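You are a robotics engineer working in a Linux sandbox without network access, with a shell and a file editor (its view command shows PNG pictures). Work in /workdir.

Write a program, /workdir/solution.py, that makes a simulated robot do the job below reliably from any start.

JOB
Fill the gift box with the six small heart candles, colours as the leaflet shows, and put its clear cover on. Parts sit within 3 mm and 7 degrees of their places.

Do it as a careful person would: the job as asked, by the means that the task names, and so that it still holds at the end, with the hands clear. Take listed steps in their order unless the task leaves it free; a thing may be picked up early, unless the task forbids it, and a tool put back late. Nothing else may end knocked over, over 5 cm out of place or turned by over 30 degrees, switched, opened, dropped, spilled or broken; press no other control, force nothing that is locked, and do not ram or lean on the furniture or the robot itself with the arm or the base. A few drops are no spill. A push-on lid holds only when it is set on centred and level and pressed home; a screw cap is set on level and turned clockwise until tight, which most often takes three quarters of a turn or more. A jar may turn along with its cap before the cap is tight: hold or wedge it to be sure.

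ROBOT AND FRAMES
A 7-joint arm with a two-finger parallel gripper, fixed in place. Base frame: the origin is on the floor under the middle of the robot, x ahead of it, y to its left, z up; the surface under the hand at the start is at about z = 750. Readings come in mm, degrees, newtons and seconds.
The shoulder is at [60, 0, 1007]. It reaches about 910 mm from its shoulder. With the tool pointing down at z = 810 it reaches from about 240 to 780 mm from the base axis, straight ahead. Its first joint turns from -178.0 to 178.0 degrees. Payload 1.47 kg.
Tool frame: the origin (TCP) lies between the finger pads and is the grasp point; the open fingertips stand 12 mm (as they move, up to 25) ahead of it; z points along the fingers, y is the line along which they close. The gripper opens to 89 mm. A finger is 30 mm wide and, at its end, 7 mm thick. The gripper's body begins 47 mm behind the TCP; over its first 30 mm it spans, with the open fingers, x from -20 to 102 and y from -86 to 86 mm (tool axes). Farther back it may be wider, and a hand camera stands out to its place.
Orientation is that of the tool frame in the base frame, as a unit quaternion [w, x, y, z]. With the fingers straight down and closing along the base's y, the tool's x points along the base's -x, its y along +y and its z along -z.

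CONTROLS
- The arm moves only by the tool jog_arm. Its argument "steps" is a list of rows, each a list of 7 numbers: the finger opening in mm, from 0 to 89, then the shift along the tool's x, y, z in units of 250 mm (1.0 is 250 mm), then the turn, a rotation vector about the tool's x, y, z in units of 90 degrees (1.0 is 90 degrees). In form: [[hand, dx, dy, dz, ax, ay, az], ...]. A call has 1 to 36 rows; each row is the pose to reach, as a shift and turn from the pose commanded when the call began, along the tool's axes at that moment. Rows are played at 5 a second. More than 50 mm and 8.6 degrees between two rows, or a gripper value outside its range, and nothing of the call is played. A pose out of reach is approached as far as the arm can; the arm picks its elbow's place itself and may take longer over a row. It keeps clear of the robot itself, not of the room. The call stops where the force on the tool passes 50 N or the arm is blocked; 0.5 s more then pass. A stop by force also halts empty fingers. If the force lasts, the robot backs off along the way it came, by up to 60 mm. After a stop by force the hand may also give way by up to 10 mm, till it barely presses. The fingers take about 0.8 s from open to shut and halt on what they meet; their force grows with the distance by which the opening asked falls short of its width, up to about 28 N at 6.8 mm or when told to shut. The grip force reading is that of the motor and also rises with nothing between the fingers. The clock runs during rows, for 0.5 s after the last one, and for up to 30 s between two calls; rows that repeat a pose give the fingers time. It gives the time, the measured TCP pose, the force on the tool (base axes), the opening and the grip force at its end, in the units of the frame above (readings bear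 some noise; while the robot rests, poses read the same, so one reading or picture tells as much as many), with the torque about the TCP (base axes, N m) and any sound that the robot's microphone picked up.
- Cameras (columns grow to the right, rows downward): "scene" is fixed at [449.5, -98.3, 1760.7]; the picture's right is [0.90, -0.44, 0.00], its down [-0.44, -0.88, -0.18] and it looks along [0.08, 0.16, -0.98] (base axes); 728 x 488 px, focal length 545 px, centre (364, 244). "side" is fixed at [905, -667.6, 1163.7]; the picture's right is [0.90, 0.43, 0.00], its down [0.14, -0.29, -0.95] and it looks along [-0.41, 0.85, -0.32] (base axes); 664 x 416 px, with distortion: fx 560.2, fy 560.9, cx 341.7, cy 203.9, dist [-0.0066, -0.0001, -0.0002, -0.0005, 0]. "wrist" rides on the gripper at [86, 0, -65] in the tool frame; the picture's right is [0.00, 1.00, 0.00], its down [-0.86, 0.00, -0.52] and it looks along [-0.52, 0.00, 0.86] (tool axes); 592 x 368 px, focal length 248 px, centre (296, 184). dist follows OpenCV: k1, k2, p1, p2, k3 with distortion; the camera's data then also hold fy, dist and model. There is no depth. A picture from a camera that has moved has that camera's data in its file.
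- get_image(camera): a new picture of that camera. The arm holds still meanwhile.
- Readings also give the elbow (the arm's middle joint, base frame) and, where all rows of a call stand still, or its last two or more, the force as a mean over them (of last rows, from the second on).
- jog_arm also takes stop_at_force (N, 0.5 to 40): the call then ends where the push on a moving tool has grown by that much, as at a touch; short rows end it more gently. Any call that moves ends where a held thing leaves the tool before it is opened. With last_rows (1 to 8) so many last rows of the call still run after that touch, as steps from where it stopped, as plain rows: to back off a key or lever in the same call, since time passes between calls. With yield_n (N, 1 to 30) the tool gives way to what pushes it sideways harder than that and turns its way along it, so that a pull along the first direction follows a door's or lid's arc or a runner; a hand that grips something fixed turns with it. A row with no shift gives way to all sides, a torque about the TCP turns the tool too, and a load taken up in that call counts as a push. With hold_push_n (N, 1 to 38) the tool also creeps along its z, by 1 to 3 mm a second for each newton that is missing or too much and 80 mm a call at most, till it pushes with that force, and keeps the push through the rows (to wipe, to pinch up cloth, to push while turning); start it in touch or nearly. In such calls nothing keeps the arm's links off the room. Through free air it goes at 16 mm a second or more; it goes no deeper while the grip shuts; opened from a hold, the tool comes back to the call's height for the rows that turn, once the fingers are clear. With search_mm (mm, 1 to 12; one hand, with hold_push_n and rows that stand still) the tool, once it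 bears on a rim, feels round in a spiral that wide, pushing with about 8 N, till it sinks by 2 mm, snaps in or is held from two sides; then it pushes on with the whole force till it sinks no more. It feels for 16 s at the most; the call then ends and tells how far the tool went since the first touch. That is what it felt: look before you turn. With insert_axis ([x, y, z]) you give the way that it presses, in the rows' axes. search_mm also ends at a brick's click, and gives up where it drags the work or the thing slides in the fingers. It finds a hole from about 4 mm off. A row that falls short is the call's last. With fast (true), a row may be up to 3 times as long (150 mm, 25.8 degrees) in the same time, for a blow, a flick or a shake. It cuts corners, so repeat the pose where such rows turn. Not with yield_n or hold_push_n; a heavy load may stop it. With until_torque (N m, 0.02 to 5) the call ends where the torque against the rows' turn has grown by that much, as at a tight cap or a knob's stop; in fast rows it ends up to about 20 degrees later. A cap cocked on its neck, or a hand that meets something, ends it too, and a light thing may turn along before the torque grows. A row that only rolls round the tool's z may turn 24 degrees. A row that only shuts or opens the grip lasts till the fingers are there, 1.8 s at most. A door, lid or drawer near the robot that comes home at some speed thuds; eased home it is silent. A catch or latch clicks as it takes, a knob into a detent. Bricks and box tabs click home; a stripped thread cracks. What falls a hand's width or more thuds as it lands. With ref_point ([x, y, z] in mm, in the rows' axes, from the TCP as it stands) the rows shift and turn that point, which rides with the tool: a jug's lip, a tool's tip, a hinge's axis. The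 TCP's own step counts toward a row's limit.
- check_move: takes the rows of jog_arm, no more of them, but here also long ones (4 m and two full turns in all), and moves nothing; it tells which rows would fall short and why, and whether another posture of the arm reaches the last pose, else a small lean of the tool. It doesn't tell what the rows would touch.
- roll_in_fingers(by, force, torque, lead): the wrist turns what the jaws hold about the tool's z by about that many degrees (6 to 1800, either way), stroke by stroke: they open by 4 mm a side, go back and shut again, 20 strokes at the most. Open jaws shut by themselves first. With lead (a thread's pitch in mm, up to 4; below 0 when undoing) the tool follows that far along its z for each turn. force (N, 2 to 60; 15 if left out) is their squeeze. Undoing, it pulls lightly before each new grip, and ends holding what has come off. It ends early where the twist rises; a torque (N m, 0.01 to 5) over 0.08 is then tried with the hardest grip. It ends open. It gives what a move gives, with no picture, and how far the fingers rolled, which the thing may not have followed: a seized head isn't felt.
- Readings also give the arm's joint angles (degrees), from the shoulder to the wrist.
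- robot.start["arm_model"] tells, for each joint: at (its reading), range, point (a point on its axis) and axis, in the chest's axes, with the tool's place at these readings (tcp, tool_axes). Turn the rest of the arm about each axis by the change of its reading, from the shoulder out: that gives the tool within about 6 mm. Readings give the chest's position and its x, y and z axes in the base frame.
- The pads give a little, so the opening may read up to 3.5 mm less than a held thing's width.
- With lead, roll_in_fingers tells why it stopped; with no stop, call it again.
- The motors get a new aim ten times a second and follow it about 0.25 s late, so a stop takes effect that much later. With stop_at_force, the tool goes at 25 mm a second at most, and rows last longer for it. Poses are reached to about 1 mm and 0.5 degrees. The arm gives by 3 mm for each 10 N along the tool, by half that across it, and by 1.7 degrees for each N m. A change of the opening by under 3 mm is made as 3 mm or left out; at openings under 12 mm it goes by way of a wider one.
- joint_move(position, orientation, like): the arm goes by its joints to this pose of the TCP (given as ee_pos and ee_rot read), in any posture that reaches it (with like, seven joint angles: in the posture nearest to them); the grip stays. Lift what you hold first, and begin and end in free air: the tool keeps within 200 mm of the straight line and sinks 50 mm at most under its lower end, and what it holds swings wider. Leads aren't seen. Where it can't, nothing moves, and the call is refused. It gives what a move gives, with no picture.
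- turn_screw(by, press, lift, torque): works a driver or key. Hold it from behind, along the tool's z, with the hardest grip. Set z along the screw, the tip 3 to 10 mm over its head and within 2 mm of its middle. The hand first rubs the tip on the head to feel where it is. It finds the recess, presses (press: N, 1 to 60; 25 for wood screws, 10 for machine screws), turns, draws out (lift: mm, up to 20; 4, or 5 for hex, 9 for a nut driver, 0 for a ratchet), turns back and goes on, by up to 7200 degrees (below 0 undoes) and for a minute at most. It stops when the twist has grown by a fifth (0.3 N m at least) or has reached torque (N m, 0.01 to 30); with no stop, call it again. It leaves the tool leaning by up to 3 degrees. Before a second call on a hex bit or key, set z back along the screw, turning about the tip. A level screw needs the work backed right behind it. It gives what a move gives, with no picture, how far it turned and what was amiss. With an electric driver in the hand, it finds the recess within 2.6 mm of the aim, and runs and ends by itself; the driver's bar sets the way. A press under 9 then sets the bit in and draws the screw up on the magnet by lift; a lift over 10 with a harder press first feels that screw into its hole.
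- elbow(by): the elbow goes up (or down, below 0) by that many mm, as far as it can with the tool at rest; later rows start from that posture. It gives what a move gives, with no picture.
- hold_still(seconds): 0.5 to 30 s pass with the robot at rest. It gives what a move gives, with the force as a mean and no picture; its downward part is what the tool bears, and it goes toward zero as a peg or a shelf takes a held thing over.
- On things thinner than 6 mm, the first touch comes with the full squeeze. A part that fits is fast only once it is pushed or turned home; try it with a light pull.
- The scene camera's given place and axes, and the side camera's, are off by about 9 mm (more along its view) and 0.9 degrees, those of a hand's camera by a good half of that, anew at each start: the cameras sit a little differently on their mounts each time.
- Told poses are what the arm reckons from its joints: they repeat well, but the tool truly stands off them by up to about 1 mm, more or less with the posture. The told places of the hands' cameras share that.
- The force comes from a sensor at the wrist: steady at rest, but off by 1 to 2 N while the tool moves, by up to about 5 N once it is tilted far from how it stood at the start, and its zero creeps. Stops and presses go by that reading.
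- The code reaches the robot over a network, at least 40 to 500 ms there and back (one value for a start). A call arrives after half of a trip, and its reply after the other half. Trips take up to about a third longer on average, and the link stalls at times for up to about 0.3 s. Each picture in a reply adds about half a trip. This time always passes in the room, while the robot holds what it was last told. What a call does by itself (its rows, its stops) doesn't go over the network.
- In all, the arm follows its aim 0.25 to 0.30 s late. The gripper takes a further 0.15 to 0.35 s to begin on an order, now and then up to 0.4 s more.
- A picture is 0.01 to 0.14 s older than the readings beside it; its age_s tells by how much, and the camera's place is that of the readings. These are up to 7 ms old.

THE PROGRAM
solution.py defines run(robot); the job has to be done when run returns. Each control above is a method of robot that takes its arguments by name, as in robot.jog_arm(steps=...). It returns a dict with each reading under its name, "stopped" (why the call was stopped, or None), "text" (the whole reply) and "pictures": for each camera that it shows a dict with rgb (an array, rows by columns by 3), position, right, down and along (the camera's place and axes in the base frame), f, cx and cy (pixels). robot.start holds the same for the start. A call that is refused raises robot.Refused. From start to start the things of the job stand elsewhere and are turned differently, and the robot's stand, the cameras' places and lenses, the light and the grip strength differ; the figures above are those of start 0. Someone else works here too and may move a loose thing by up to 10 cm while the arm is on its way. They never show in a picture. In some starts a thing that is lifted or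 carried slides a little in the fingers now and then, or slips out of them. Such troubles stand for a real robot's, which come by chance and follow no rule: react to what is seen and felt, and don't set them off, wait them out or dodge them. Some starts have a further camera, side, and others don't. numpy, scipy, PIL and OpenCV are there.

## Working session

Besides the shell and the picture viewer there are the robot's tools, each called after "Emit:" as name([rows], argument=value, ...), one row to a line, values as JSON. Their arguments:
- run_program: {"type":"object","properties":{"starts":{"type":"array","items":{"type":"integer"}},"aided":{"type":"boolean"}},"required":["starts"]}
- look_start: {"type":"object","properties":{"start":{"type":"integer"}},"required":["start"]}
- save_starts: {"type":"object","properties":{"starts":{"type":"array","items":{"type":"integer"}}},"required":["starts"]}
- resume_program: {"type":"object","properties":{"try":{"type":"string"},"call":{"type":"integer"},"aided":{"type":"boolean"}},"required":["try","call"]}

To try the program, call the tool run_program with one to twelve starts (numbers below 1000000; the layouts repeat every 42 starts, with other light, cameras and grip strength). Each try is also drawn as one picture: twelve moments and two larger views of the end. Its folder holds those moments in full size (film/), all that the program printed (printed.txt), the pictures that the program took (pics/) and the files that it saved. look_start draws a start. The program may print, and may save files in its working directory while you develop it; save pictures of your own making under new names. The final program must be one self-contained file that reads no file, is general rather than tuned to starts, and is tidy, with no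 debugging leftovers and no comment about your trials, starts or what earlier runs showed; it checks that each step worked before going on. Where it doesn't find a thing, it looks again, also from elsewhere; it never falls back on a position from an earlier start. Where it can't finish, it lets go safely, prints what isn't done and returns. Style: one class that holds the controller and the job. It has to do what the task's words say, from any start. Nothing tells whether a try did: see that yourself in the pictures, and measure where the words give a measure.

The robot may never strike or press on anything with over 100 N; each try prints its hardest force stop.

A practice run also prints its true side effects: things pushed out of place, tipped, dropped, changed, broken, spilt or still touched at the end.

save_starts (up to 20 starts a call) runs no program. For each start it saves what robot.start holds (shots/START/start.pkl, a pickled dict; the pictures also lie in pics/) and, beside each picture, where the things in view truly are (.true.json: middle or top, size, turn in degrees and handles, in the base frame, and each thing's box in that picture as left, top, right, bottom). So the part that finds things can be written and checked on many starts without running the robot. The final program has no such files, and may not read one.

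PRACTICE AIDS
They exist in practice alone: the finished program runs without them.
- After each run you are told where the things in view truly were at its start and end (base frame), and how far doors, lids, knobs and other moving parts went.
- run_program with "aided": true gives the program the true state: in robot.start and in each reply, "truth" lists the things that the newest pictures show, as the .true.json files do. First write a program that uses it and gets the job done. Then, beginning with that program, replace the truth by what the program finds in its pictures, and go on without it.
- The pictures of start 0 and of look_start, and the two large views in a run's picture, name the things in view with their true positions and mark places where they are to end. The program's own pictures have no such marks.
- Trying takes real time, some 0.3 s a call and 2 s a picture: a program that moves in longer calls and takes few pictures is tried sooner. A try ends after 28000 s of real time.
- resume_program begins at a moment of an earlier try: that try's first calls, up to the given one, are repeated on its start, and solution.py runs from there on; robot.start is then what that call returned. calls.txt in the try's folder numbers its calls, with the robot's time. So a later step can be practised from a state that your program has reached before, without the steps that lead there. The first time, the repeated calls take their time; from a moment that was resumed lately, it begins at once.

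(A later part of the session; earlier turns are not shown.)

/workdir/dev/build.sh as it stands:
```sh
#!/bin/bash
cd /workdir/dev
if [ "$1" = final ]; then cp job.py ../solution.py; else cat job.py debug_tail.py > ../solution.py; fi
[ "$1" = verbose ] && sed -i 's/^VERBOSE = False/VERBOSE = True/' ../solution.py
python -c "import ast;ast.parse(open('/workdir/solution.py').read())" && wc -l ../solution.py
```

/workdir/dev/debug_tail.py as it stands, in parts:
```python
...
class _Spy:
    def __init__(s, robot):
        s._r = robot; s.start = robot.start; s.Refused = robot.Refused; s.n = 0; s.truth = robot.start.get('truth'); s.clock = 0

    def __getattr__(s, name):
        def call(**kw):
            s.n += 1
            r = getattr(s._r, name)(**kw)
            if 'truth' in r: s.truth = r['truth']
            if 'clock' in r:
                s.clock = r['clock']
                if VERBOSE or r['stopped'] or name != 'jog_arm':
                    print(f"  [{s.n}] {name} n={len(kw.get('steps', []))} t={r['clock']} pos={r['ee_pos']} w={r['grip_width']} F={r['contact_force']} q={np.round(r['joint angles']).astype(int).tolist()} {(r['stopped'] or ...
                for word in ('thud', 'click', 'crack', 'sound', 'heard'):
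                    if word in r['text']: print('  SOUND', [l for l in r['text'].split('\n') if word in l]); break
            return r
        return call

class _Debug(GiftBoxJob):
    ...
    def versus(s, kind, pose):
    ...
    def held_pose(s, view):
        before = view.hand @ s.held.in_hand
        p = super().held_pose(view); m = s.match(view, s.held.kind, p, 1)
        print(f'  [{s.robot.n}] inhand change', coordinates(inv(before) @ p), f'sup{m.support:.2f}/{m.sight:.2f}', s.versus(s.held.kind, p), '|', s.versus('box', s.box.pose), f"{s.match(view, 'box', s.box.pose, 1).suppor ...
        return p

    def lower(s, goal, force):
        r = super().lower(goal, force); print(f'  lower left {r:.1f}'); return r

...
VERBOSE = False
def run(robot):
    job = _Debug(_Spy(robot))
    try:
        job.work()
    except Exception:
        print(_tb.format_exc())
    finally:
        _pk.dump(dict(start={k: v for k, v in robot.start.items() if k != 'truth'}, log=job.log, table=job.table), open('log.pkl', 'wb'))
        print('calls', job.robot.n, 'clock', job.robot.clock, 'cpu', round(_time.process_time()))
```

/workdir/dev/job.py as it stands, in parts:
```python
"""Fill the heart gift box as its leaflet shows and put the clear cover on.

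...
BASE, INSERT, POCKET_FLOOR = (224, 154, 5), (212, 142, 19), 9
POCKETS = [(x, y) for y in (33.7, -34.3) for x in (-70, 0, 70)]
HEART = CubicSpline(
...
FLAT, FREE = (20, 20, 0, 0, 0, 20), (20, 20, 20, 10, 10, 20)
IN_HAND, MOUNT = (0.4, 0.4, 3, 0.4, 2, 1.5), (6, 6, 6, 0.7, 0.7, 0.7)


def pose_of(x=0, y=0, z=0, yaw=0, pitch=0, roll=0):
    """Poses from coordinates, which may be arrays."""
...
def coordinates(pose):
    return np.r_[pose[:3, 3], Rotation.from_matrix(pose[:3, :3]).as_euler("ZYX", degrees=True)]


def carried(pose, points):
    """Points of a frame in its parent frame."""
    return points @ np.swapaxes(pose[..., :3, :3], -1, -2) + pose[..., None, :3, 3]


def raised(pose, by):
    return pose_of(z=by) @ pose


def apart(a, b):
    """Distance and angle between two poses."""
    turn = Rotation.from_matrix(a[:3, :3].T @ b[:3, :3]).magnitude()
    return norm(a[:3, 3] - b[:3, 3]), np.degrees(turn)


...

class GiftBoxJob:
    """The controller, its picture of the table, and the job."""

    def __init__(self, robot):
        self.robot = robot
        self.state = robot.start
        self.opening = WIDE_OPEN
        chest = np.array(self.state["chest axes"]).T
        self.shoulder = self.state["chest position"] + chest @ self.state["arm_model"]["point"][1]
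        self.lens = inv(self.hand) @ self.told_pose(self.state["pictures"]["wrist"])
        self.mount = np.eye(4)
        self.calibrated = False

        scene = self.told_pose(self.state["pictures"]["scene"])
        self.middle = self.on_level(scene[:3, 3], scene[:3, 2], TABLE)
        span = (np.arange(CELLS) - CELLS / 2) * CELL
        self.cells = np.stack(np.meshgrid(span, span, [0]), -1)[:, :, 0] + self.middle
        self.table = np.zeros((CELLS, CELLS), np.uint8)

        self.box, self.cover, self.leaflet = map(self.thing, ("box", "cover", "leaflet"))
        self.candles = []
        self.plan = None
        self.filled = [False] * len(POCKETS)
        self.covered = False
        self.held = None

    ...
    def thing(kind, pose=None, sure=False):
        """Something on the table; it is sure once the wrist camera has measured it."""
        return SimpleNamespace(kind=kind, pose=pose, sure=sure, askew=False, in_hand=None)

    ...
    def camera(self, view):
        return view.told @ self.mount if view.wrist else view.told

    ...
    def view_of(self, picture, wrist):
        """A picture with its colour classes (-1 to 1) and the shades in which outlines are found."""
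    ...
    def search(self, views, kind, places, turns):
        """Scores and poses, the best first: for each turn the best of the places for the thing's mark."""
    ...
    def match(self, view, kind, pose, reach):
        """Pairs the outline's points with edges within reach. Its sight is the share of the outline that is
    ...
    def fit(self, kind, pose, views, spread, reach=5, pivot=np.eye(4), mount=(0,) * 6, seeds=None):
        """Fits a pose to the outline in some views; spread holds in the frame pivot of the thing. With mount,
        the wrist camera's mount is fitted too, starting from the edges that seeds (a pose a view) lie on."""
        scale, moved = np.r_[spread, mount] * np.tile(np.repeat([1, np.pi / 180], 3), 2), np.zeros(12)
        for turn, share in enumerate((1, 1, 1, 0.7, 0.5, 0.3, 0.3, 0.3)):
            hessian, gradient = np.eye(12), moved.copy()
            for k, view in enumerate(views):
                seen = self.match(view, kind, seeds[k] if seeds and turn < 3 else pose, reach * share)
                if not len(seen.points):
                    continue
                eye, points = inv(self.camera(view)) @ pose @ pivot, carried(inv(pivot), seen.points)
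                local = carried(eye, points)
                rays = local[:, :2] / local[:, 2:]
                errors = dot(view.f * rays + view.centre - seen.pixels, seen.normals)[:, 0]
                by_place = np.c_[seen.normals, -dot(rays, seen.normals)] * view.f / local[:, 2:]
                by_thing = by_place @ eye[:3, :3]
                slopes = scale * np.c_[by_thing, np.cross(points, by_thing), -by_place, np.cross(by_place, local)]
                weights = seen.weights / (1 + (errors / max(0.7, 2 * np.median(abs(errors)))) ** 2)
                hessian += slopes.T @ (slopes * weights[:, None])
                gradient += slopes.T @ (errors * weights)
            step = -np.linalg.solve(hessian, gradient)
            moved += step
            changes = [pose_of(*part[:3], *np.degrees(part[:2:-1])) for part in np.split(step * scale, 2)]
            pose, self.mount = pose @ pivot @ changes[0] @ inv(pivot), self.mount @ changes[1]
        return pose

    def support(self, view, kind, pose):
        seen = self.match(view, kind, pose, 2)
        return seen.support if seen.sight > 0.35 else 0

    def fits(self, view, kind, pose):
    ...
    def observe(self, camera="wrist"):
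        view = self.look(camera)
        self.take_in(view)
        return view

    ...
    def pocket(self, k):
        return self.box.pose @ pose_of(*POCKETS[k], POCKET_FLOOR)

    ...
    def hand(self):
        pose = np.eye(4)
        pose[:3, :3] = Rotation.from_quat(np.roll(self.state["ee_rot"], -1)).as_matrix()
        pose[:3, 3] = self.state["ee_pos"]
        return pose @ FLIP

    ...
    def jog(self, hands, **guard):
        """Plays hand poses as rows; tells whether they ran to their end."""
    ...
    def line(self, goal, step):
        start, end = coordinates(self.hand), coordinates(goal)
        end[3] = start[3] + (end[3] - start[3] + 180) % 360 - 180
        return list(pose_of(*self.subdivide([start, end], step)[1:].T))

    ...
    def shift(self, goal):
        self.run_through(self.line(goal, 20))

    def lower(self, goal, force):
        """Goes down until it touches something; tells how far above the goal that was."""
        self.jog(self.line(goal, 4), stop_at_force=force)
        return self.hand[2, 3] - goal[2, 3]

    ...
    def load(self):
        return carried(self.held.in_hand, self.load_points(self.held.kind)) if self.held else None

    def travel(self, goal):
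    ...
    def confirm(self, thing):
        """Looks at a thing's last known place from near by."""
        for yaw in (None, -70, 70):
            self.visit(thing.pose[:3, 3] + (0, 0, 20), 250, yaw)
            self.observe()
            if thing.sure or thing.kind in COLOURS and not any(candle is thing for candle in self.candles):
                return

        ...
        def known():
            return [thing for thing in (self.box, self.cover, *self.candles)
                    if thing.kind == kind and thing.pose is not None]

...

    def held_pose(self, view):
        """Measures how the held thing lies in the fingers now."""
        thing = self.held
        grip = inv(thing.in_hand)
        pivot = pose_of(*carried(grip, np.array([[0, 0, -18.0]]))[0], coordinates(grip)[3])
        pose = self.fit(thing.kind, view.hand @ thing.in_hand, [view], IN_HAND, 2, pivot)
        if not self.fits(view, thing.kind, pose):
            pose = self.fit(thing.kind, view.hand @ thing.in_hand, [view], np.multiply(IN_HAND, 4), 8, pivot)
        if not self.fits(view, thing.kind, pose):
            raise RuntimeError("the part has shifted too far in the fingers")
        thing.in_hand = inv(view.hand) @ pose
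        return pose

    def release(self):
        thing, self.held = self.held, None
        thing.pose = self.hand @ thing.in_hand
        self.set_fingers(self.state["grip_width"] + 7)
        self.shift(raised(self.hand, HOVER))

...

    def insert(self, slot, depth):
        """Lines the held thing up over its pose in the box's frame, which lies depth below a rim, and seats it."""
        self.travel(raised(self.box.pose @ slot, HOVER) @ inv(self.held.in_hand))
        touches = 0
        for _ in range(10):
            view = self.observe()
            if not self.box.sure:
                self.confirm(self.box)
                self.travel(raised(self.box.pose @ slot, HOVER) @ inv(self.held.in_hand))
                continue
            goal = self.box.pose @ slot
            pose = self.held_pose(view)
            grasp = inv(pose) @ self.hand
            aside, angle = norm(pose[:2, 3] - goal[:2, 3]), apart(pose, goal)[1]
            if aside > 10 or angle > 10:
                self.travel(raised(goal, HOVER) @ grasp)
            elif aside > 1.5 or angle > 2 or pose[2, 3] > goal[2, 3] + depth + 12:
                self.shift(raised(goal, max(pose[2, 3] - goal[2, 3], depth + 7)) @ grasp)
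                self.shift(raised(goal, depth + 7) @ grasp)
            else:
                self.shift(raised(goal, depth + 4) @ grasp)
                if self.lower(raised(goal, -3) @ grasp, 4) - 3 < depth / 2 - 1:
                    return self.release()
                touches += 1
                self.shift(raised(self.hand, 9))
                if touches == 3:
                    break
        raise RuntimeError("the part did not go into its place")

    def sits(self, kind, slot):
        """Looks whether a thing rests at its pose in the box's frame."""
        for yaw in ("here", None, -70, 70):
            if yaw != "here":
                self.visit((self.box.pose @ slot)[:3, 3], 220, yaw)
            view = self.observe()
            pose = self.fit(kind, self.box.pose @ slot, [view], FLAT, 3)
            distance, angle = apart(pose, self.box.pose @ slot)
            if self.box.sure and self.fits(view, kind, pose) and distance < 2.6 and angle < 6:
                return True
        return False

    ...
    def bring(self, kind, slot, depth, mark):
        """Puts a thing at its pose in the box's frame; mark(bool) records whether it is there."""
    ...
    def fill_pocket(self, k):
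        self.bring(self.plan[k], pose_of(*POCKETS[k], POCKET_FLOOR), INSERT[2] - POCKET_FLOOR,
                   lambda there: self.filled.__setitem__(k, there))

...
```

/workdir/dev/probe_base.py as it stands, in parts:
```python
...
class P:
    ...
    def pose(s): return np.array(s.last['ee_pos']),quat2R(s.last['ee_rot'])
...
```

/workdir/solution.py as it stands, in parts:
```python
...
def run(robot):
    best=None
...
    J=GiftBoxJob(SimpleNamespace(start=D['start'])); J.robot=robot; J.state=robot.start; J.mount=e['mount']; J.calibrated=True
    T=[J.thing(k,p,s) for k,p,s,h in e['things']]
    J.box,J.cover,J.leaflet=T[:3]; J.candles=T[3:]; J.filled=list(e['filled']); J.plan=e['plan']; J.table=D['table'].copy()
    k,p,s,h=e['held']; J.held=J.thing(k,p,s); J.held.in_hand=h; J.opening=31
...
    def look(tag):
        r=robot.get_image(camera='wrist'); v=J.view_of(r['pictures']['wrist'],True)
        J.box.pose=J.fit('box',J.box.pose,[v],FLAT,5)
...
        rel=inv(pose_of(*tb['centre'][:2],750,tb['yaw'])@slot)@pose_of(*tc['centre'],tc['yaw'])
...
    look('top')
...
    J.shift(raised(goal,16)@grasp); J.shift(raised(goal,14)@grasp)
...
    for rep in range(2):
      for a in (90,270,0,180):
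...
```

```bash
cd /workdir/dev; grep -E "CHOOSE|inhand" ../runs/009_start0/printed.txt | cut -c1-110 | head -24; cat > exp1.py <<'E'

import pickle
np.set_printoptions(precision=2, suppress=True, linewidth=200)
def run(robot):
    best=None
    for name in ('009_start0','009_start1','009_start2'):
        D_=pickle.load(open(f'/workdir/runs/{name}/log.pkl','rb'))
        for e_ in D_['log']:
            d=norm(np.array(e_['state']['ee_pos'])-robot.start['ee_pos'])+abs(e_['state']['clock']-robot.start['clock'])
            if e_['held'] and (best is None or d<best[0]): best=d,D_,e_
    _,D,e=best; print('matched',best[0],e['n'])
    J=GiftBoxJob(SimpleNamespace(start=D['start'])); J.robot=robot; J.state=robot.start; J.mount=e['mount']; J.calibrated=True
    T=[J.thing(k,p,s) for k,p,s,h in e['things']]
    J.box,J.cover,J.leaflet=T[:3]; J.candles=T[3:]; J.filled=list(e['filled']); J.plan=e['plan']; J.table=D['table'].copy()
    k,p,s,h=e['held']; J.held=J.thing(k,p,s); J.held.in_hand=h; J.opening=31
    slot=pose_of(*POCKETS[J.filled.index(False)],POCKET_FLOOR); grasp=inv(h); out=[]
    def look(tag):
        r=robot.get_image(camera='wrist'); v=J.view_of(r['pictures']['wrist'],True)
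        J.box.pose=J.fit('box',J.box.pose,[v],FLAT,5)
        tb=[t for t in r['truth'] if 'heart gift box' in t['name']][0]; tc=min([t for t in r['truth'] if k in t['name']],key=lambda t:norm(np.array(t['centre'])-J.hand[:3,3]))
        rel=inv(pose_of(*tb['centre'][:2],750,tb['yaw'])@slot)@pose_of(*tc['centre'],tc['yaw'])
        est=coordinates(inv(J.box.pose@slot)@v.hand@h); out.append(np.r_[est[:2],rel[:2,3]])
        print(tag,'est',est[:4],'true',coordinates(rel)[:4],tc['tilt'])
    print('pocket',J.filled.index(False),k,'grip',coordinates(grasp)[3:5])
    look('top')
    goal=J.box.pose@slot@pose_of(0,-1.1)
    J.shift(raised(goal,16)@grasp); J.shift(raised(goal,14)@grasp)
    print(J.lower(raised(goal,4)@grasp,4)); out=[]
    for rep in range(2):
      for a in (90,270,0,180):
        J.jog(J.line(J.box.pose@slot@pose_of(3*np.cos(np.radians(a)),-1+3*np.sin(np.radians(a)),4)@grasp,1)); look(f'{rep}_{a}')
    print('mean est/true',np.mean(out,0))
E
cat job.py exp1.py > ../solution.py; grep -E "CHOOSE|inhand" ../runs/009_start1/printed.txt | cut -c1-110 | tail -22
```

```text
[14] CHOOSE red [ 386.9  299.7 -125.2] grip [90.  0.] stage None 0.2s
  [23] inhand change [-0.   0.2  0.1  0.5  0.  -0.2] sup0.97/0.74 red[563.8 217.1  53.7 -47.9  -0.1  -0.2] err
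  [26] inhand change [-0.2 -0.2  0.1  0.   0.  -1. ] sup0.94/0.73 red[566.2 219.6  26.1 -48.    0.1  -0.6] err
[31] CHOOSE purple [436.5 371.  166.6] grip [100.   0.] stage None 0.2s
  [42] inhand change [ 0.1  0.   0.1  0.3 -0.2 -0.9] sup0.97/0.72 purple[611.3 164.1  53.7 -48.   -0.2  -0.9] 
  [45] inhand change [-0.3  0.4  0.6 -0.1  0.1  0. ] sup0.91/0.72 purple[612.  166.4  26.9 -48.6  -0.1   0.1] 
[50] CHOOSE teal [ 576.8  -39.  -117.7] grip [90.  0.] stage None 0.2s
  [59] inhand change [ 0.1 -0.  -0.  -0.  -0.  -0.3] sup0.99/0.72 teal[657.4 113.6  53.8 -48.4  -0.1  -0.2] er
  [62] inhand change [-0.1 -0.2  0.  -0.4  0.  -0.8] sup0.92/0.73 teal[658.8 113.6  26.  -48.8  -0.1  -0.9] er
[67] CHOOSE teal [489.1  36.8  56.7] grip [80.  0.] stage None 0.1s
  [76] inhand change [ 0.1 -0.1 -0.   0.2  0.  -0.4] sup0.98/0.71 teal[513.2 172.5  53.7 -48.    0.2  -0.5] er
  [79] inhand change [ 0.  -0.  -0.   0.1  0.  -0. ] sup0.84/0.71 teal[514.7 172.5  26.4 -48.3  -0.3  -0.2] er
[84] CHOOSE red [502.5 297.  151.7] grip [110.   0.] stage None 0.2s
  [94] inhand change [-0.  -0.   0.   0.1 -0.2 -0.3] sup0.98/0.72 red[560.9 119.8  54.  -48.1  -0.3  -0.2] err
  [97] inhand change [ 0.1  0.1  0.   0.3 -0.1 -0.2] sup0.93/0.72 red[561.5 121.5  25.5 -47.9  -0.2   0.1] err
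[102] CHOOSE purple [373.7 183.9  14.7] grip [90.  0.] stage None 0.2s
  [111] inhand change [ 0.2  0.   0.2  0.2 -0.1 -0.3] sup0.98/0.72 purple[607.5  68.6  54.2 -47.8  -0.2  -0.1]
  [114] inhand change [ 0.1  0.1  0.   0.3 -0.  -0.5] sup0.95/0.72 purple[608.7  68.3  25.8 -48.    0.   -0.1]
[119] CHOOSE cover [749.6 -61.5  48.3] grip [90.  5.] stage None 0.1s
  [128] inhand change [ 0.  -0.3  0.1 -0.   0.  -0.6] sup0.95/0.91 cover[586.1 142.8  50.8 -48.2   0.1  -0.7] 
  [131] inhand change [ 0.  -0.   0.  -0.   0.  -0.1] sup0.95/0.92 cover[587.5 144.   26.5 -48.2   0.1   0.2] 
  [134] inhand change [ 0.  -0.   0.  -0.   0.  -0.1] sup0.95/0.92 cover[589.9 146.2  26.5 -48.2   0.1   0.1] 
  [137] inhand change [0. 0. 0. 0. 0. 0.] sup0.95/0.92 cover[587.  143.3  26.2 -48.1  -0.   -0.4] err[-0.8  0.
  [140] inhand change [ 0. -0.  0. -0.  0. -0.] sup0.95/0.92 cover[588.6 145.2  24.7 -48.2   0.2   0.1] err[-0
  [129] inhand change [ 0.2 -0.5  0.4  0.3 -0.3 -0.7] sup0.96/0.77 purple[722.6 234.5  29.3 -44.8  -0.4  -0.9]
  [133] inhand change [ 0.  -0.   0.2 -0.5  0.1  0.6] sup0.97/0.76 purple[722.4 234.8  28.9 -45.5   0.5   0.6]
[143] CHOOSE purple [623.8 107.9  60.7] grip [-80.  10.] stage None 0.2s
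  [153] inhand change [ 0.4 -0.8 -0.1  0.8  0.1  1. ] sup0.85/0.74 purple[723.6 234.4  53.9 -44.    0.2   1. ]
  [156] inhand change [-0.2 -0.2  0.3 -0.6  0.2  1.1] sup0.82/0.74 purple[722.6 235.1  25.7 -45.8   0.3   0.9]
[161] CHOOSE teal [ 507.8  292.5 -124.6] grip [ 80. -15.] stage None 0.2s
  [170] inhand change [-0.1 -0.2  0.1 -0.2  0.1 -0.6] sup0.83/0.73 teal[773.7 186.4  54.5 -45.6   0.   -0.4] e
  [173] inhand change [ 0.1  0.1 -0.   0.3 -0.   0.3] sup0.79/0.73 teal[772.8 185.4  25.3 -44.8   0.1   0.5] e
[178] CHOOSE teal [537.2 144.3 -90.4] grip [90.  0.] stage None 0.1s
  [187] inhand change [ 0.1 -0.1 -0.   0.1 -0.  -0.6] sup0.99/0.72 teal[627.1 238.4  53.4 -45.3  -0.2  -0.5] e
  [190] inhand change [-0.   0.   0.  -0.1 -0.   0. ] sup0.94/0.72 teal[626.5 237.   26.6 -45.4  -0.2   0.2] e
[195] CHOOSE red [593.2 496.7   3.4] grip [ 80. -15.] stage None 0.1s
  [204] inhand change [ 0.1  0.2  0.4  0.2 -0.   0.2] sup0.98/0.74 red[678.2 189.2  53.4 -44.7   0.3   0.4] er
  [207] inhand change [-0.  -0.   0.   0.2  0.1 -0.2] sup0.90/0.74 red[676.  188.1  25.9 -45.2   0.   -0.2] er
[212] CHOOSE purple [ 587.   343.5 -158.6] grip [90.  0.] stage None 0.1s
  [221] inhand change [ 0.2  0.2  0.2 -0.3 -0.1 -0.8] sup0.97/0.72 purple[726.2 138.9  54.1 -45.8  -0.1  -0.6]
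  [224] inhand change [ 0.1  0.1  0.1  0.1 -0.  -0.1] sup0.93/0.72 purple[726.  138.6  26.  -45.   -0.1   0. ]
[229] CHOOSE cover [808.5   8.3  46.1] grip [-90. -25.] stage [505.6 345.2  40. ] 0.2s
[241] CHOOSE cover [507.1 346.   40.3] grip [90.  0.] stage None 0.1s
  [251] inhand change [-0.  -0.1  0.2  0.   0.  -0.4] sup0.96/0.89 cover[701.9 214.3  49.7 -44.6   0.3  -0.5] 
  [254] inhand change [-0.  -0.   0.  -0.   0.  -0.1] sup0.96/0.89 cover[702.4 213.3  26.3 -44.6  -0.   -0.2] 
  [257] inhand change [0. 0. 0. 0. 0. 0.] sup0.96/0.89 cover[701.6 212.2  25.7 -45.1  -0.4   0.2] err[ 0.4  0.
```

Emit:
resume_program(try="009_start0", call=22, aided=true)

```text
start 0: the program ran to its end; ended at 63 s after 20 calls; force stops 0; side effects: hb heart4 is still touched; picture: runs/012_start0/film.png
truly, at the start (base frame, mm): heart gift box middle [588.0, 143.0, 759.0], turned -48.0 degrees; small red heart candle middle [504.0, 297.0, 762.0], turned 151.0 degrees; small purple heart candle middle [374.0, 185.0, 762.0], turned 15.0 degrees; small teal heart candle middle [490.0, 38.0, 762.0], turned 57.0 degrees; small teal heart candle middle [576.0, -38.0, 762.0], turned -118.0 degrees; small red heart candle middle [387.0, 300.0, 762.0], turned -125.0 degrees; small purple heart candle middle [438.0, 371.0, 762.0], turned 166.0 degrees; clear gift box cover middle [750.0, -61.0, 780.0], turned 48.0 degrees
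truly, at the end (base frame, mm): heart gift box middle [577.0, 143.0, 759.0], turned -44.0 degrees; small red heart candle middle [504.0, 297.0, 762.0], turned 151.0 degrees; small purple heart candle middle [374.0, 185.0, 762.0], turned 15.0 degrees; small teal heart candle middle [490.0, 38.0, 762.0], turned 57.0 degrees; small teal heart candle middle [576.0, -38.0, 762.0], turned -118.0 degrees; small red heart candle middle [549.0, 215.0, 774.0], turned -44.0 degrees; small purple heart candle middle [438.0, 371.0, 762.0], turned 166.0 degrees; clear gift box cover middle [750.0, -61.0, 780.0], turned 48.0 degrees; gift box leaflet middle [835.0, 216.0, 883.0], turned -45.0 degrees; toy frog middle [494.0, 569.0, 814.0], turned -59.0 degrees; toy owl middle [538.0, 610.0, 846.0], turned -59.0 degrees; toy mouse middle [462.0, 610.0, 803.0], turned -59.0 degrees; toy pig middle [503.0, 644.0, 847.0], turned -59.0 degrees; toy duck middle [440.0, 635.0, 792.0], turned -53.0 degrees; clear display stand middle [465.0, 644.0, 783.0], turned -45.0 degrees
matched 0.31622776601680197 23
pocket 0 red grip [91.12 -0.19]
top est [-0.07 -2.67 44.45 -0.21] true [-1.05 -2.02 56.   -0.  ] 0
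3.989945362590106
0_90 est [-0.44  0.05  3.81  0.25] true [-1.04 -1.1  15.    1.  ] 0
0_270 est [ 0.47 -1.63  3.99 -1.34] true [ 0.24 -1.47 16.   -1.  ] 0
0_0 est [ 0.86 -0.66  4.02 -0.56] true [ 0.24 -1.47 16.    0.  ] 0
0_180 est [-0.93 -0.24  3.48 -0.79] true [-0.6  -0.28 15.   -0.  ] 0
1_90 est [-0.58  0.09  3.66  0.06] true [-0.6  -0.28 15.    1.  ] 0
1_270 est [ 0.46 -1.51  4.45 -1.11] true [-0.   -1.88 16.    0.  ] 0
1_0 est [ 0.99 -0.88  3.9  -0.4 ] true [ 0.7  -2.59 16.    1.  ] 0
1_180 est [-0.79 -0.74  3.61 -0.63] true [-0.16 -1.36 15.    0.  ] 0
mean est/true [ 0.01 -0.69 -0.15 -1.3 ]
```

Emit:
resume_program(try="009_start0", call=75, aided=true)

```text
start 0: the program ran to its end; ended at 137 s after 20 calls; force stops 0; side effects: hb heart2 is still touched; picture: runs/013_start0/film.png
truly, at the start (base frame, mm): heart gift box middle [588.0, 143.0, 759.0], turned -48.0 degrees; small red heart candle middle [504.0, 297.0, 762.0], turned 151.0 degrees; small purple heart candle middle [374.0, 185.0, 762.0], turned 15.0 degrees; small teal heart candle middle [490.0, 38.0, 762.0], turned 57.0 degrees; small teal heart candle middle [576.0, -38.0, 762.0], turned -118.0 degrees; small red heart candle middle [387.0, 300.0, 762.0], turned -125.0 degrees; small purple heart candle middle [438.0, 371.0, 762.0], turned 166.0 degrees; clear gift box cover middle [750.0, -61.0, 780.0], turned 48.0 degrees
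truly, at the end (base frame, mm): heart gift box middle [573.0, 140.0, 759.0], turned -46.0 degrees; small red heart candle middle [504.0, 297.0, 762.0], turned 151.0 degrees; small purple heart candle middle [374.0, 185.0, 762.0], turned 15.0 degrees; small teal heart candle middle [499.0, 166.0, 775.0], turned -46.0 degrees; small teal heart candle middle [645.0, 112.0, 771.0], turned -46.0 degrees; small red heart candle middle [549.0, 213.0, 771.0], turned -46.0 degrees; small purple heart candle middle [597.0, 162.0, 771.0], turned -46.0 degrees; clear gift box cover middle [750.0, -61.0, 780.0], turned 48.0 degrees; gift box leaflet middle [835.0, 216.0, 883.0], turned -45.0 degrees; toy frog middle [494.0, 569.0, 814.0], turned -59.0 degrees; toy mouse middle [462.0, 610.0, 803.0], turned -59.0 degrees; toy owl middle [538.0, 610.0, 846.0], turned -59.0 degrees
matched 0.0 76
pocket 3 teal grip [80.67 -0.04]
top est [-1.   -1.99 44.88 -0.05] true [-0.99 -2.7  57.   -0.  ] 0
3.1569110651371375
0_90 est [ 0.32  0.81  4.91 -0.31] true [ 0.12 -0.36 17.    1.  ] 2
0_270 est [-0.48 -1.07  2.97 -0.7 ] true [ 0.35 -1.21 15.   -0.  ] 1
0_0 est [ 0.45 -0.38  3.78 -0.68] true [ 1.2  -1.36 16.    0.  ] 2
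0_180 est [-0.8  -0.62  4.91  0.  ] true [-0.95 -0.72 17.    0.  ] 2
1_90 est [-1.28  0.49  3.35 -0.13] true [-1.    0.69 16.    0.  ] 2
1_270 est [-0.49 -1.09  3.96 -0.39] true [ 0.52 -2.09 16.    0.  ] 2
1_0 est [ 0.3  -0.4   3.52 -0.69] true [ 1.31 -0.85 16.   -0.  ] 2
1_180 est [-1.   -0.36  3.93  0.19] true [-0.11 -0.87 16.   -0.  ] 1
mean est/true [-0.37 -0.33  0.18 -0.85]
```

Emit:
resume_program(try="009_start0", call=110, aided=true)

```text
start 0: the program ran to its end; ended at 184 s after 20 calls; force stops 0; side effects: hb heart1 is still touched; picture: runs/014_start0/film.png
truly, at the start (base frame, mm): heart gift box middle [588.0, 143.0, 759.0], turned -48.0 degrees; small red heart candle middle [504.0, 297.0, 762.0], turned 151.0 degrees; small purple heart candle middle [374.0, 185.0, 762.0], turned 15.0 degrees; small teal heart candle middle [490.0, 38.0, 762.0], turned 57.0 degrees; small teal heart candle middle [576.0, -38.0, 762.0], turned -118.0 degrees; small red heart candle middle [387.0, 300.0, 762.0], turned -125.0 degrees; small purple heart candle middle [438.0, 371.0, 762.0], turned 166.0 degrees; clear gift box cover middle [750.0, -61.0, 780.0], turned 48.0 degrees
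truly, at the end (base frame, mm): heart gift box middle [578.0, 138.0, 759.0], turned -53.0 degrees; small red heart candle middle [550.0, 117.0, 771.0], turned -53.0 degrees; small purple heart candle middle [591.0, 62.0, 775.0], turned -52.0 degrees; small teal heart candle middle [507.0, 173.0, 771.0], turned -53.0 degrees; small teal heart candle middle [646.0, 102.0, 771.0], turned -52.0 degrees; small red heart candle middle [561.0, 214.0, 771.0], turned -53.0 degrees; small purple heart candle middle [604.0, 158.0, 771.0], turned -52.0 degrees; clear gift box cover middle [750.0, -61.0, 780.0], turned 48.0 degrees; gift box leaflet middle [835.0, 216.0, 883.0], turned -45.0 degrees
matched 0.14142135623732158 111
pocket 5 purple grip [90.06  0.24]
top est [-0.93 -0.88 45.1   0.16] true [-0.81 -2.43 57.   -0.  ] 0
0.13699762178964647
0_90 est [-0.54  0.78  4.36  0.25] true [-0.88 -1.02 16.   -0.  ] 1
0_270 est [-0.27 -1.08  4.41  0.63] true [-0.08 -2.63 17.   -0.  ] 1
0_0 est [ 0.94 -0.2   2.76  0.49] true [ 0.56 -1.41 15.    1.  ] 1
0_180 est [-0.69 -0.54  4.02  0.65] true [-0.85 -1.53 16.   -0.  ] 2
1_90 est [-0.92  0.03  4.1   0.26] true [-0.24 -0.32 16.    1.  ] 1
1_270 est [-0.29 -0.85  4.18  0.84] true [-0.7  -2.07 16.    1.  ] 1
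1_0 est [ 0.17 -0.65  3.83  0.69] true [ 0.7 -1.9 16.   1. ] 2
1_180 est [-0.85 -0.25  3.79  0.33] true [-1.48 -1.06 16.    1.  ] 1
mean est/true [-0.31 -0.34 -0.37 -1.49]
```

Emit:
resume_program(try="009_start1", call=169, aided=true)

```text
start 1: the program ran to its end; ended at 301 s after 20 calls; force stops 0; side effects: hb heart2 is still touched; picture: runs/015_start1/film.png
truly, at the start (base frame, mm): heart gift box middle [698.0, 209.0, 759.0], turned -45.0 degrees; small red heart candle middle [458.0, 361.0, 762.0], turned 87.0 degrees; small purple heart candle middle [532.0, 432.0, 762.0], turned -127.0 degrees; small teal heart candle middle [507.0, 292.0, 762.0], turned -125.0 degrees; small teal heart candle middle [537.0, 144.0, 762.0], turned -89.0 degrees; small red heart candle middle [593.0, 497.0, 762.0], turned 3.0 degrees; small purple heart candle middle [603.0, 356.0, 762.0], turned -103.0 degrees; clear gift box cover middle [808.0, 8.0, 780.0], turned 46.0 degrees
truly, at the end (base frame, mm): heart gift box middle [702.0, 216.0, 759.0], turned -43.0 degrees; small red heart candle middle [673.0, 288.0, 771.0], turned -45.0 degrees; small purple heart candle middle [725.0, 240.0, 771.0], turned -43.0 degrees; small teal heart candle middle [775.0, 193.0, 775.0], turned -44.0 degrees; small teal heart candle middle [537.0, 144.0, 762.0], turned -89.0 degrees; small red heart candle middle [593.0, 497.0, 762.0], turned 3.0 degrees; small purple heart candle middle [587.0, 344.0, 762.0], turned -159.0 degrees; clear gift box cover middle [808.0, 8.0, 780.0], turned 46.0 degrees; gift box leaflet middle [891.0, 292.0, 883.0], turned -44.0 degrees
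matched 0.29999999999998295 170
pocket 2 teal grip [ 79.2  -14.89]
top est [-0.25  0.72 45.32 -0.27] true [-0.7   0.24 57.    0.  ] 0
-1.1252364815433111
0_90 est [-0.28 -0.01  5.31 -0.61] true [-0.12 -0.97 17.   -1.  ] 0
0_270 est [-0.11 -1.81  4.32  0.19] true [-0.7  -1.17 16.    1.  ] 0
0_0 est [ 1.09 -0.26  4.45  0.04] true [ 1.42 -0.47 16.    0.  ] 0
0_180 est [-1.03 -0.46  4.02 -0.59] true [-0.84 -1.67 16.   -1.  ] 0
1_90 est [-0.3  -0.06  4.73 -0.84] true [-0.24 -1.47 16.   -1.  ] 0
1_270 est [-0.53 -1.66  4.02  0.29] true [-0.84 -1.67 16.    1.  ] 0
1_0 est [ 1.13 -0.63  4.61  0.22] true [ 0.6  -0.28 16.    1.  ] 0
1_180 est [-1.15 -0.84  4.19 -0.87] true [-0.93 -0.74 16.   -1.  ] 1
mean est/true [-0.15 -0.72 -0.21 -1.05]
```

```bash
cd /workdir/dev; sed -i 's/for y in (33.7, -34.3)/for y in (32.8, -35.2)/' job.py; cat > exp2.py <<'E'

import pickle
np.set_printoptions(precision=1, suppress=True, linewidth=200)
def run(robot):
    best=None
    for name in ('009_start0','009_start1','009_start3'):
        D_=pickle.load(open(f'/workdir/runs/{name}/log.pkl','rb'))
        for e_ in D_['log']:
            d=norm(np.array(e_['state']['ee_pos'])-robot.start['ee_pos'])+abs(e_['state']['clock']-robot.start['clock'])
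            if e_['held'] and (best is None or d<best[0]): best=d,D_,e_
    _,D,e=best; print('matched',best[0],e['n'])
    J=GiftBoxJob(SimpleNamespace(start=D['start'])); J.robot=robot; J.state=robot.start; J.mount=e['mount']; J.calibrated=True
    T=[J.thing(k,p,s) for k,p,s,h in e['things']]
    J.box,J.cover,J.leaflet=T[:3]; J.candles=T[3:]; J.filled=list(e['filled']); J.plan=e['plan']; J.table=D['table'].copy()
    k,p,s,h=e['held']; J.held=J.thing(k,p,s); J.held.in_hand=h; J.opening=31
    slot=pose_of(*POCKETS[J.filled.index(False)],POCKET_FLOOR); grasp=inv(h)
    def look():
        r=robot.get_image(camera='wrist'); v=J.view_of(r['pictures']['wrist'],True); old=J.box.pose
        J.box.pose=J.fit('box',J.box.pose,[v],FLAT,8)
        tc=min([t for t in r['truth'] if k in t['name']],key=lambda t:norm(np.array(t['centre'])-J.hand[:3,3]))
        print('    box moved',coordinates(inv(old)@J.box.pose)[[0,1,3]],'est',coordinates(inv(J.box.pose@slot)@v.hand@h),'tilt',tc['tilt'],tc['centre'][2])
    look()
    for d,a in [(3,a) for a in range(0,360,45)]+[(4.5,a) for a in range(0,360,90)]:
        goal=J.box.pose@slot@pose_of(d*np.cos(np.radians(a)),d*np.sin(np.radians(a)))
        J.jog(J.line(raised(goal,14)@grasp,10)*1)
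        left=J.lower(raised(goal,-3)@grasp,4)-3; t0=J.state['clock']
        if left>5:
            J.jog([J.hand]*2,hold_push_n=8,search_mm=4)
            print(d,a,f'left {left:.1f} ->{(J.hand@h)[2,3]-goal[2,3]:.1f} in {J.state["clock"]-t0:.0f}s',J.state['stopped'],[l for l in J.state['text'].split('\n') if ':' not in l[:30] or 'search' in l])
        else: print(d,a,'went in',left)
        look()
        J.jog(J.line(raised(J.hand,goal[2,3]+15-(J.hand@h)[2,3]),5))
E
cat job.py exp2.py > ../solution.py
```

```text
(no output)
```

Emit:
resume_program(try="009_start0", call=22, aided=true)

```text
start 0: the program ran to its end; ended at 147 s after 57 calls; force stops 0; side effects: hb heart4 is still touched; picture: runs/016_start0/film.png
truly, at the start (base frame, mm): heart gift box middle [588.0, 143.0, 759.0], turned -48.0 degrees; small red heart candle middle [504.0, 297.0, 762.0], turned 151.0 degrees; small purple heart candle middle [374.0, 185.0, 762.0], turned 15.0 degrees; small teal heart candle middle [490.0, 38.0, 762.0], turned 57.0 degrees; small teal heart candle middle [576.0, -38.0, 762.0], turned -118.0 degrees; small red heart candle middle [387.0, 300.0, 762.0], turned -125.0 degrees; small purple heart candle middle [438.0, 371.0, 762.0], turned 166.0 degrees; clear gift box cover middle [750.0, -61.0, 780.0], turned 48.0 degrees
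truly, at the end (base frame, mm): heart gift box middle [559.0, 147.0, 759.0], turned -42.0 degrees; small red heart candle middle [504.0, 297.0, 762.0], turned 151.0 degrees; small purple heart candle middle [374.0, 185.0, 762.0], turned 15.0 degrees; small teal heart candle middle [490.0, 38.0, 762.0], turned 57.0 degrees; small teal heart candle middle [576.0, -38.0, 762.0], turned -118.0 degrees; small red heart candle middle [530.0, 219.0, 791.0], turned -44.0 degrees; small purple heart candle middle [438.0, 371.0, 762.0], turned 166.0 degrees; clear gift box cover middle [750.0, -61.0, 780.0], turned 48.0 degrees; gift box leaflet middle [835.0, 216.0, 883.0], turned -45.0 degrees; toy frog middle [494.0, 569.0, 814.0], turned -59.0 degrees; toy owl middle [538.0, 610.0, 846.0], turned -59.0 degrees; toy mouse middle [462.0, 610.0, 803.0], turned -59.0 degrees; toy pig middle [503.0, 644.0, 847.0], turned -59.0 degrees; toy duck middle [440.0, 635.0, 792.0], turned -53.0 degrees; clear display stand middle [465.0, 644.0, 783.0], turned -45.0 degrees; toy crab middle [404.0, 654.0, 797.0], turned -53.0 degrees
.6 ->-0.6 in 5s stopped in row 2: it sank and bears again, or is held from two sides; the commanded pose is now the measured one ["joints allow a turn about the tool's z of: [230.0, -190.0]", 'the tool went since the first touch: [-1.9, 2.0, -9.9]']
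    box moved [-5.6 -0.8  1. ] est [ 0.7  1.2 -0.5 -0.8 -1.   0.2] tilt 0 771.0
3 225 left 9.1 ->0.9 in 7s stopped in row 2: it sank and bears again, or is held from two sides; the commanded pose is now the measured one ["joints allow a turn about the tool's z of: [230.0, -190.0]", 'the tool went since the first touch: [-0.1, 3.5, -8.2]']
    box moved [-5.8 -0.7  0.9] est [ 1.2  1.9  0.7 -0.8 -0.9  0.4] tilt 7 774.0
3 270 left 7.0 ->1.3 in 4s stopped in row 2: it sank and bears again, or is held from two sides; the commanded pose is now the measured one ["joints allow a turn about the tool's z of: [230.0, -190.0]", 'the tool went since the first touch: [-2.6, 0.8, -5.5]']
    box moved [-2.5 -4.6  1.1] est [ 0.7  1.6  1.5 -1.3 -0.5  0.2] tilt 11 775.0
3 315 left 6.3 ->-1.8 in 12s stopped in row 2: it sank and bears again, or is held from two sides; the commanded pose is now the measured one ["joints allow a turn about the tool's z of: [230.0, -190.0]", 'the tool went since the first touch: [-3.9, 3.5, -8.0]']
    box moved [-3.3 -2.7  0.4] est [ 0.   0.4 -2.1 -0.6 -1.   0.4] tilt 0 771.0
4.5 0 left 8.0 ->-0.6 in 7s stopped in row 2: it sank and bears again, or is held from two sides; the commanded pose is now the measured one ["joints allow a turn about the tool's z of: [230.0, -190.0]", 'the tool went since the first touch: [2.0, 1.5, -8.5]']
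    box moved [ 3.  -1.6 -0.1] est [ 1.1  2.4 -0.6 -0.1 -0.3  0.5] tilt 9 774.0
4.5 90 went in -0.6100546374099167
    box moved [-0.4  0.6 -0.2] est [-0.2  2.1 -0.4  0.  -0.  -0.2] tilt 9 774.0
4.5 180 left 8.8 ->2.7 in 8s stopped in row 2: it sank and bears again, or is held from two sides; the commanded pose is now the measured one ["joints allow a turn about the tool's z of: [230.0, -190.0]", 'the tool went since the first touch: [1.1, 1.9, -6.0]']
    box moved [-6.   1.4  0.4] est [ 0.3  0.7  2.7 -0.7 -0.3  0.1] tilt 5 778.0
4.5 270 left 5.8 ->-1.2 in 7s stopped in row 2: it sank and bears again, or is held from two sides; the commanded pose is now the measured one ["joints allow a turn about the tool's z of: [230.0, -190.0]", 'the tool went since the first touch: [-5.1, -2.1, -6.8]']
    box moved [-2.7 -0.9  1.9] est [ 0.7 -6.5 -1.3 -1.4 -0.4  0.5] tilt 10 775.0
```

```bash
cd /workdir; cut -c1-330 runs/016*/printed.txt
```

```text
matched 0.31622776601680197 23
    box moved [-0.2  0.3 -0. ] est [-0.  -1.7 44.6 -0.2 -0.1  0. ] tilt 0 815.0
3 0 went in 0.08994536259001507
    box moved [ 1.6 -2.   0.5] est [ 1.3  0.5  0.4 -0.5 -0.  -0.1] tilt 1 771.0
3 45 went in 0.08994536259001507
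    box moved [-0.1  0.1 -0. ] est [ 0.8  0.5  0.  -0.  -0.  -0.1] tilt 0 771.0
3 90 went in -0.11005463740991672
    box moved [-0.4  0.6 -0.1] est [-0.7  0.9  0.   0.1  0.1  0.4] tilt 0 771.0
3 135 left 9.9 ->0.0 in 4s stopped in row 2: it sank and bears again, or is held from two sides; the commanded pose is now the measured one ["joints allow a turn about the tool's z of: [230.0, -190.0]", 'the tool went since the first touch: [0.8, -1.4, -9.7]']
    box moved [-0.9  0.4  0.3] est [ 0.1  0.9 -0.3 -0.3 -0.3 -0. ] tilt 0 771.0
3 180 left 9.6 ->-0.6 in 5s stopped in row 2: it sank and bears again, or is held from two sides; the commanded pose is now the measured one ["joints allow a turn about the tool's z of: [230.0, -190.0]", 'the tool went since the first touch: [-1.9, 2.0, -9.9]']
    box moved [-5.6 -0.8  1. ] est [ 0.7  1.2 -0.5 -0.8 -1.   0.2] tilt 0 771.0
3 225 left 9.1 ->0.9 in 7s stopped in row 2: it sank and bears again, or is held from two sides; the commanded pose is now the measured one ["joints allow a turn about the tool's z of: [230.0, -190.0]", 'the tool went since the first touch: [-0.1, 3.5, -8.2]']
    box moved [-5.8 -0.7  0.9] est [ 1.2  1.9  0.7 -0.8 -0.9  0.4] tilt 7 774.0
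3 270 left 7.0 ->1.3 in 4s stopped in row 2: it sank and bears again, or is held from two sides; the commanded pose is now the measured one ["joints allow a turn about the tool's z of: [230.0, -190.0]", 'the tool went since the first touch: [-2.6, 0.8, -5.5]']
    box moved [-2.5 -4.6  1.1] est [ 0.7  1.6  1.5 -1.3 -0.5  0.2] tilt 11 775.0
3 315 left 6.3 ->-1.8 in 12s stopped in row 2: it sank and bears again, or is held from two sides; the commanded pose is now the measured one ["joints allow a turn about the tool's z of: [230.0, -190.0]", 'the tool went since the first touch: [-3.9, 3.5, -8.0]']
    box moved [-3.3 -2.7  0.4] est [ 0.   0.4 -2.1 -0.6 -1.   0.4] tilt 0 771.0
4.5 0 left 8.0 ->-0.6 in 7s stopped in row 2: it sank and bears again, or is held from two sides; the commanded pose is now the measured one ["joints allow a turn about the tool's z of: [230.0, -190.0]", 'the tool went since the first touch: [2.0, 1.5, -8.5]']
    box moved [ 3.  -1.6 -0.1] est [ 1.1  2.4 -0.6 -0.1 -0.3  0.5] tilt 9 774.0
4.5 90 went in -0.6100546374099167
    box moved [-0.4  0.6 -0.2] est [-0.2  2.1 -0.4  0.  -0.  -0.2] tilt 9 774.0
4.5 180 left 8.8 ->2.7 in 8s stopped in row 2: it sank and bears again, or is held from two sides; the commanded pose is now the measured one ["joints allow a turn about the tool's z of: [230.0, -190.0]", 'the tool went since the first touch: [1.1, 1.9, -6.0]']
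    box moved [-6.   1.4  0.4] est [ 0.3  0.7  2.7 -0.7 -0.3  0.1] tilt 5 778.0
4.5 270 left 5.8 ->-1.2 in 7s stopped in row 2: it sank and bears again, or is held from two sides; the commanded pose is now the measured one ["joints allow a turn about the tool's z of: [230.0, -190.0]", 'the tool went since the first touch: [-5.1, -2.1, -6.8]']
    box moved [-2.7 -0.9  1.9] est [ 0.7 -6.5 -1.3 -1.4 -0.4  0.5] tilt 10 775.0
```

```bash
cd /workdir/dev; cp job.py job_v1.py; python - <<'E'
s=open('job.py').read()
def rep(a,b,n=1):
    global s
    assert s.count(a)==n,(s.count(a),a)
    s=s.replace(a,b)
rep('''IN_HAND, MOUNT = (0.4, 0.4, 3, 0.4, 2, 1.5), (6, 6, 6, 0.7, 0.7, 0.7)
''','''SLID, LOOSE = (0, 0.2, 5, 0, 3, 0.5), (3, 1, 5, 1, 5, 3)
MOUNT = (6, 6, 6, 0.7, 0.7, 0.7)
NUDGES = [(0, 0), (0, 0), (0, -2), (2, 0), (0, 2), (-2, 0)]
''')
rep('''            for k, view in enumerate(views):
                seen = self.match(view, kind, seeds[k] if seeds and turn < 3 else pose, reach * share)
                if not len(seen.points):
                    continue
                eye, points = inv(self.camera(view)) @ pose @ pivot, carried(inv(pivot), seen.points)
''','''            for (k, view), (part, place) in product(enumerate(views), self.parts(kind)):
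                seen = self.match(view, part, (seeds[k] if seeds and turn < 3 else pose) @ place, reach * share)
                if not len(seen.points):
                    continue
                eye, points = inv(self.camera(view)) @ pose @ pivot, carried(inv(pivot) @ place, seen.points)
''')
rep('''    def support(self, view, kind, pose):
        seen = self.match(view, kind, pose, 2)
        return seen.support if seen.sight > 0.35 else 0
''','''    def parts(self, kind):
        """What a thing is measured by. The cover blurs the box's edges, so its candles count under it."""
        veiled = kind == "box" and (self.covered or self.held is self.cover)
        return [(kind, np.eye(4))] + [(self.plan[k], SLOTS[k]) for k in np.flatnonzero(self.filled) if veiled]

    def support(self, view, kind, pose):
        seen = [self.match(view, part, pose @ place, 2) for part, place in self.parts(kind)]
        return np.mean([part.support for part in seen if part.sight > 0.35] or [0])
''')
rep('''class GiftBoxJob:''','''SLOTS = [pose_of(x, y, POCKET_FLOOR) for x, y in POCKETS]


class GiftBoxJob:''')
rep('''        return self.box.pose @ pose_of(*POCKETS[k], POCKET_FLOOR)''','''        return self.box.pose @ SLOTS[k]''')
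a=s.index('    def held_pose'); b=s.index('    def release')
s=s[:a]+'''    def held_pose(self, view):
        """How the held thing lies in the fingers: the least change that explains the picture."""
        thing, grip = self.held, inv(self.held.in_hand)
        pivot = pose_of(*carried(grip, np.array([[0, 0, -18.0]]))[0], coordinates(grip)[3])
        poses = [view.hand @ thing.in_hand]
        for spread, slides in ((SLID, (0, 5, 10)), (LOOSE, (0, 5, 10))):
            fitted = [self.fit(thing.kind, raised(poses[0], -by), [view], spread, 5, pivot) for by in slides]
            poses.append(max(fitted, key=lambda pose: self.support(view, thing.kind, pose)))
        scores = np.array([self.support(view, thing.kind, pose) for pose in poses])
        if scores.max() < 0.6:
            raise RuntimeError("the part has shifted too far in the fingers")
        pose = poses[np.argmax(scores + (0.26, 0.13, 0))]
        thing.in_hand = inv(view.hand) @ pose
        return pose

'''+s[b:]
rep('''        self.jog(self.line(goal, 4), stop_at_force=force)''','''        self.jog(self.line(goal, step), stop_at_force=force)''')
rep("def lower(self, goal, force):","def lower(self, goal, force, step=4):")
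a=s.index('    def insert'); b=s.index('    def sits')
s=s[:a]+'''    def insert(self, slot, depth):
        """Lines the held thing up over its pose in the box's frame, which lies depth below a rim, and seats it."""
        self.travel(raised(self.box.pose @ slot, depth + 18) @ inv(self.held.in_hand))
        nudges = list(NUDGES)
        for _ in range(16):
            view = self.observe()
            if not self.box.sure:
                self.confirm(self.box)
                self.travel(raised(self.box.pose @ slot, depth + 18) @ inv(self.held.in_hand))
                continue
            goal = self.box.pose @ slot @ pose_of(*nudges[0])
            pose = self.held_pose(view)
            grasp = inv(pose) @ self.hand
            aside, angle = norm(pose[:2, 3] - goal[:2, 3]), apart(pose, goal)[1]
            if aside > 10 or angle > 10:
                self.travel(raised(goal, depth + 18) @ grasp)
            elif aside > 3 or angle > 3 or pose[2, 3] > goal[2, 3] + depth + 13:
                self.shift(raised(goal, max(pose[2, 3] - goal[2, 3], depth + 9)) @ grasp)
                self.shift(raised(goal, depth + 8) @ grasp)
            else:
                self.shift(raised(goal, depth + 4) @ grasp)
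                if self.lower(raised(goal, -3) @ grasp, 3, 2) - 3 < depth / 2 - 1:
                    return self.release()
                self.shift(raised(self.hand, 8))
                nudges.pop(0)
                if not nudges:
                    break
        raise RuntimeError("the part did not go into its place")

'''+s[b:]
rep("self.bring(self.plan[k], pose_of(*POCKETS[k], POCKET_FLOOR), INSERT","self.bring(self.plan[k], SLOTS[k], INSERT")
open('job.py','w').write(s)

s=open('debug_tail.py').read()
rep('''            if 'truth' in r: s.truth = r['truth']
''','''            if 'truth' in r:
                s.truth = r['truth']
                if name == 'get_image':
                    for t in s.truth:
                        if not any(k == t['name'] and norm(np.subtract(c, t['centre'])) < 4 and abs((y - t['yaw'] + 180) % 360 - 180) < 6 for k, c, y in s.known):
                            if sum(k == t['name'] for k, c, y in s.known) >= 1 + ('candle' in t['name']) and norm(np.subtract(t['centre'], s.pos)) > 60:
                                print(f"  [{s.n}] MOVED", t['name'], t['centre'], t['yaw'], 'tilt', t['tilt'])
                            s.known.append((t['name'], t['centre'], t['yaw']))
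''')
rep("s.clock = 0\n","s.clock = 0; s.pos = robot.start['ee_pos']\n        s.known = [(t['name'], t['centre'], t['yaw']) for t in s.truth or []]\n")
rep("s.clock = r['clock']\n","s.clock = r['clock']; s.pos = r['ee_pos']\n")
rep("if VERBOSE or r['stopped'] or name != 'jog_arm':","if VERBOSE or (r['stopped'] and 'as much as was asked' not in r['stopped']) or name != 'jog_arm':")
rep('''    def lower(s, goal, force):
        r = super().lower(goal, force); print(f'  lower left {r:.1f}'); return r''','''    def lower(s, goal, *a):
        r = super().lower(goal, *a); print(f'  [{s.robot.n}] lower({s.step}) left {r:.1f}', (s.hand - goal)[:2, 3]); return r''')
rep('''p = super().held_pose(view); m = s.match(view, s.held.kind, p, 1)
        print(f'  [{s.robot.n}] inhand change', coordinates(inv(before) @ p), f'sup{m.support:.2f}/{m.sight:.2f}', s.versus(s.held.kind, p), '|', s.versus('box', s.box.pose), f"{s.match(view, 'box', s.box.pose, 1).support:.2f}")''',
'''p = super().held_pose(view); k = s.held.kind
        print(f'  [{s.robot.n}] inhand', 'same' if np.allclose(before, p) else f'CHANGE{coordinates(inv(before) @ p)}', f'sup{s.support(view, k, before):.2f}>{s.support(view, k, p):.2f}', k, s.versus(k, p).split('err')[-1], '| box', s.versus('box', s.box.pose).split('err')[-1], f"{s.support(view, 'box', s.box.pose):.2f}")''')
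rep('''        print('calls', job.robot.n''','''        print('\\n' * 1500 + 'calls', job.robot.n''')
open('debug_tail.py','w').write(s)
E
sed -i "s/print('\\\\n' \* 1500 + 'calls'/print(' ' * 2000 + 'calls'/" debug_tail.py; tail -5 debug_tail.py; ./build.sh
cat > sum.py <<'E'
import sys,glob,re
for pat in sys.argv[1:]:
  for d in sorted(glob.glob(f'/workdir/runs/{int(pat):03d}_*'),key=lambda d:int(d.split('start')[1])):
    L=open(d+'/printed.txt').read().split('\n'); L=[l for l in L if l.strip()]
    touches=sum('lower(insert)' in l and float(re.search(r'left (-?[\d.]+)',l)[1])>7 for l in L)
    print('==',d.split('/')[-1],L[-2].strip()[:100],'|',L[-1].strip(),'| rim touches',touches)
    for l in L:
        if re.search('Setback|CHANGE|MOVED|Could|CAL False|SITS False|SOUND|Traceback|Error|left the tool|EXAMINE|Stopped',l): print('   ',l.strip()[:190])
E
```

```text
    except Exception:
        print(_tb.format_exc())
    finally:
        _pk.dump(dict(start={k: v for k, v in robot.start.items() if k != 'truth'}, log=job.log, table=job.table), open('log.pkl', 'wb'))
        print(' ' * 2000 + 'calls', job.robot.n, 'clock', job.robot.clock, 'cpu', round(_time.process_time()))
1261 ../solution.py
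```

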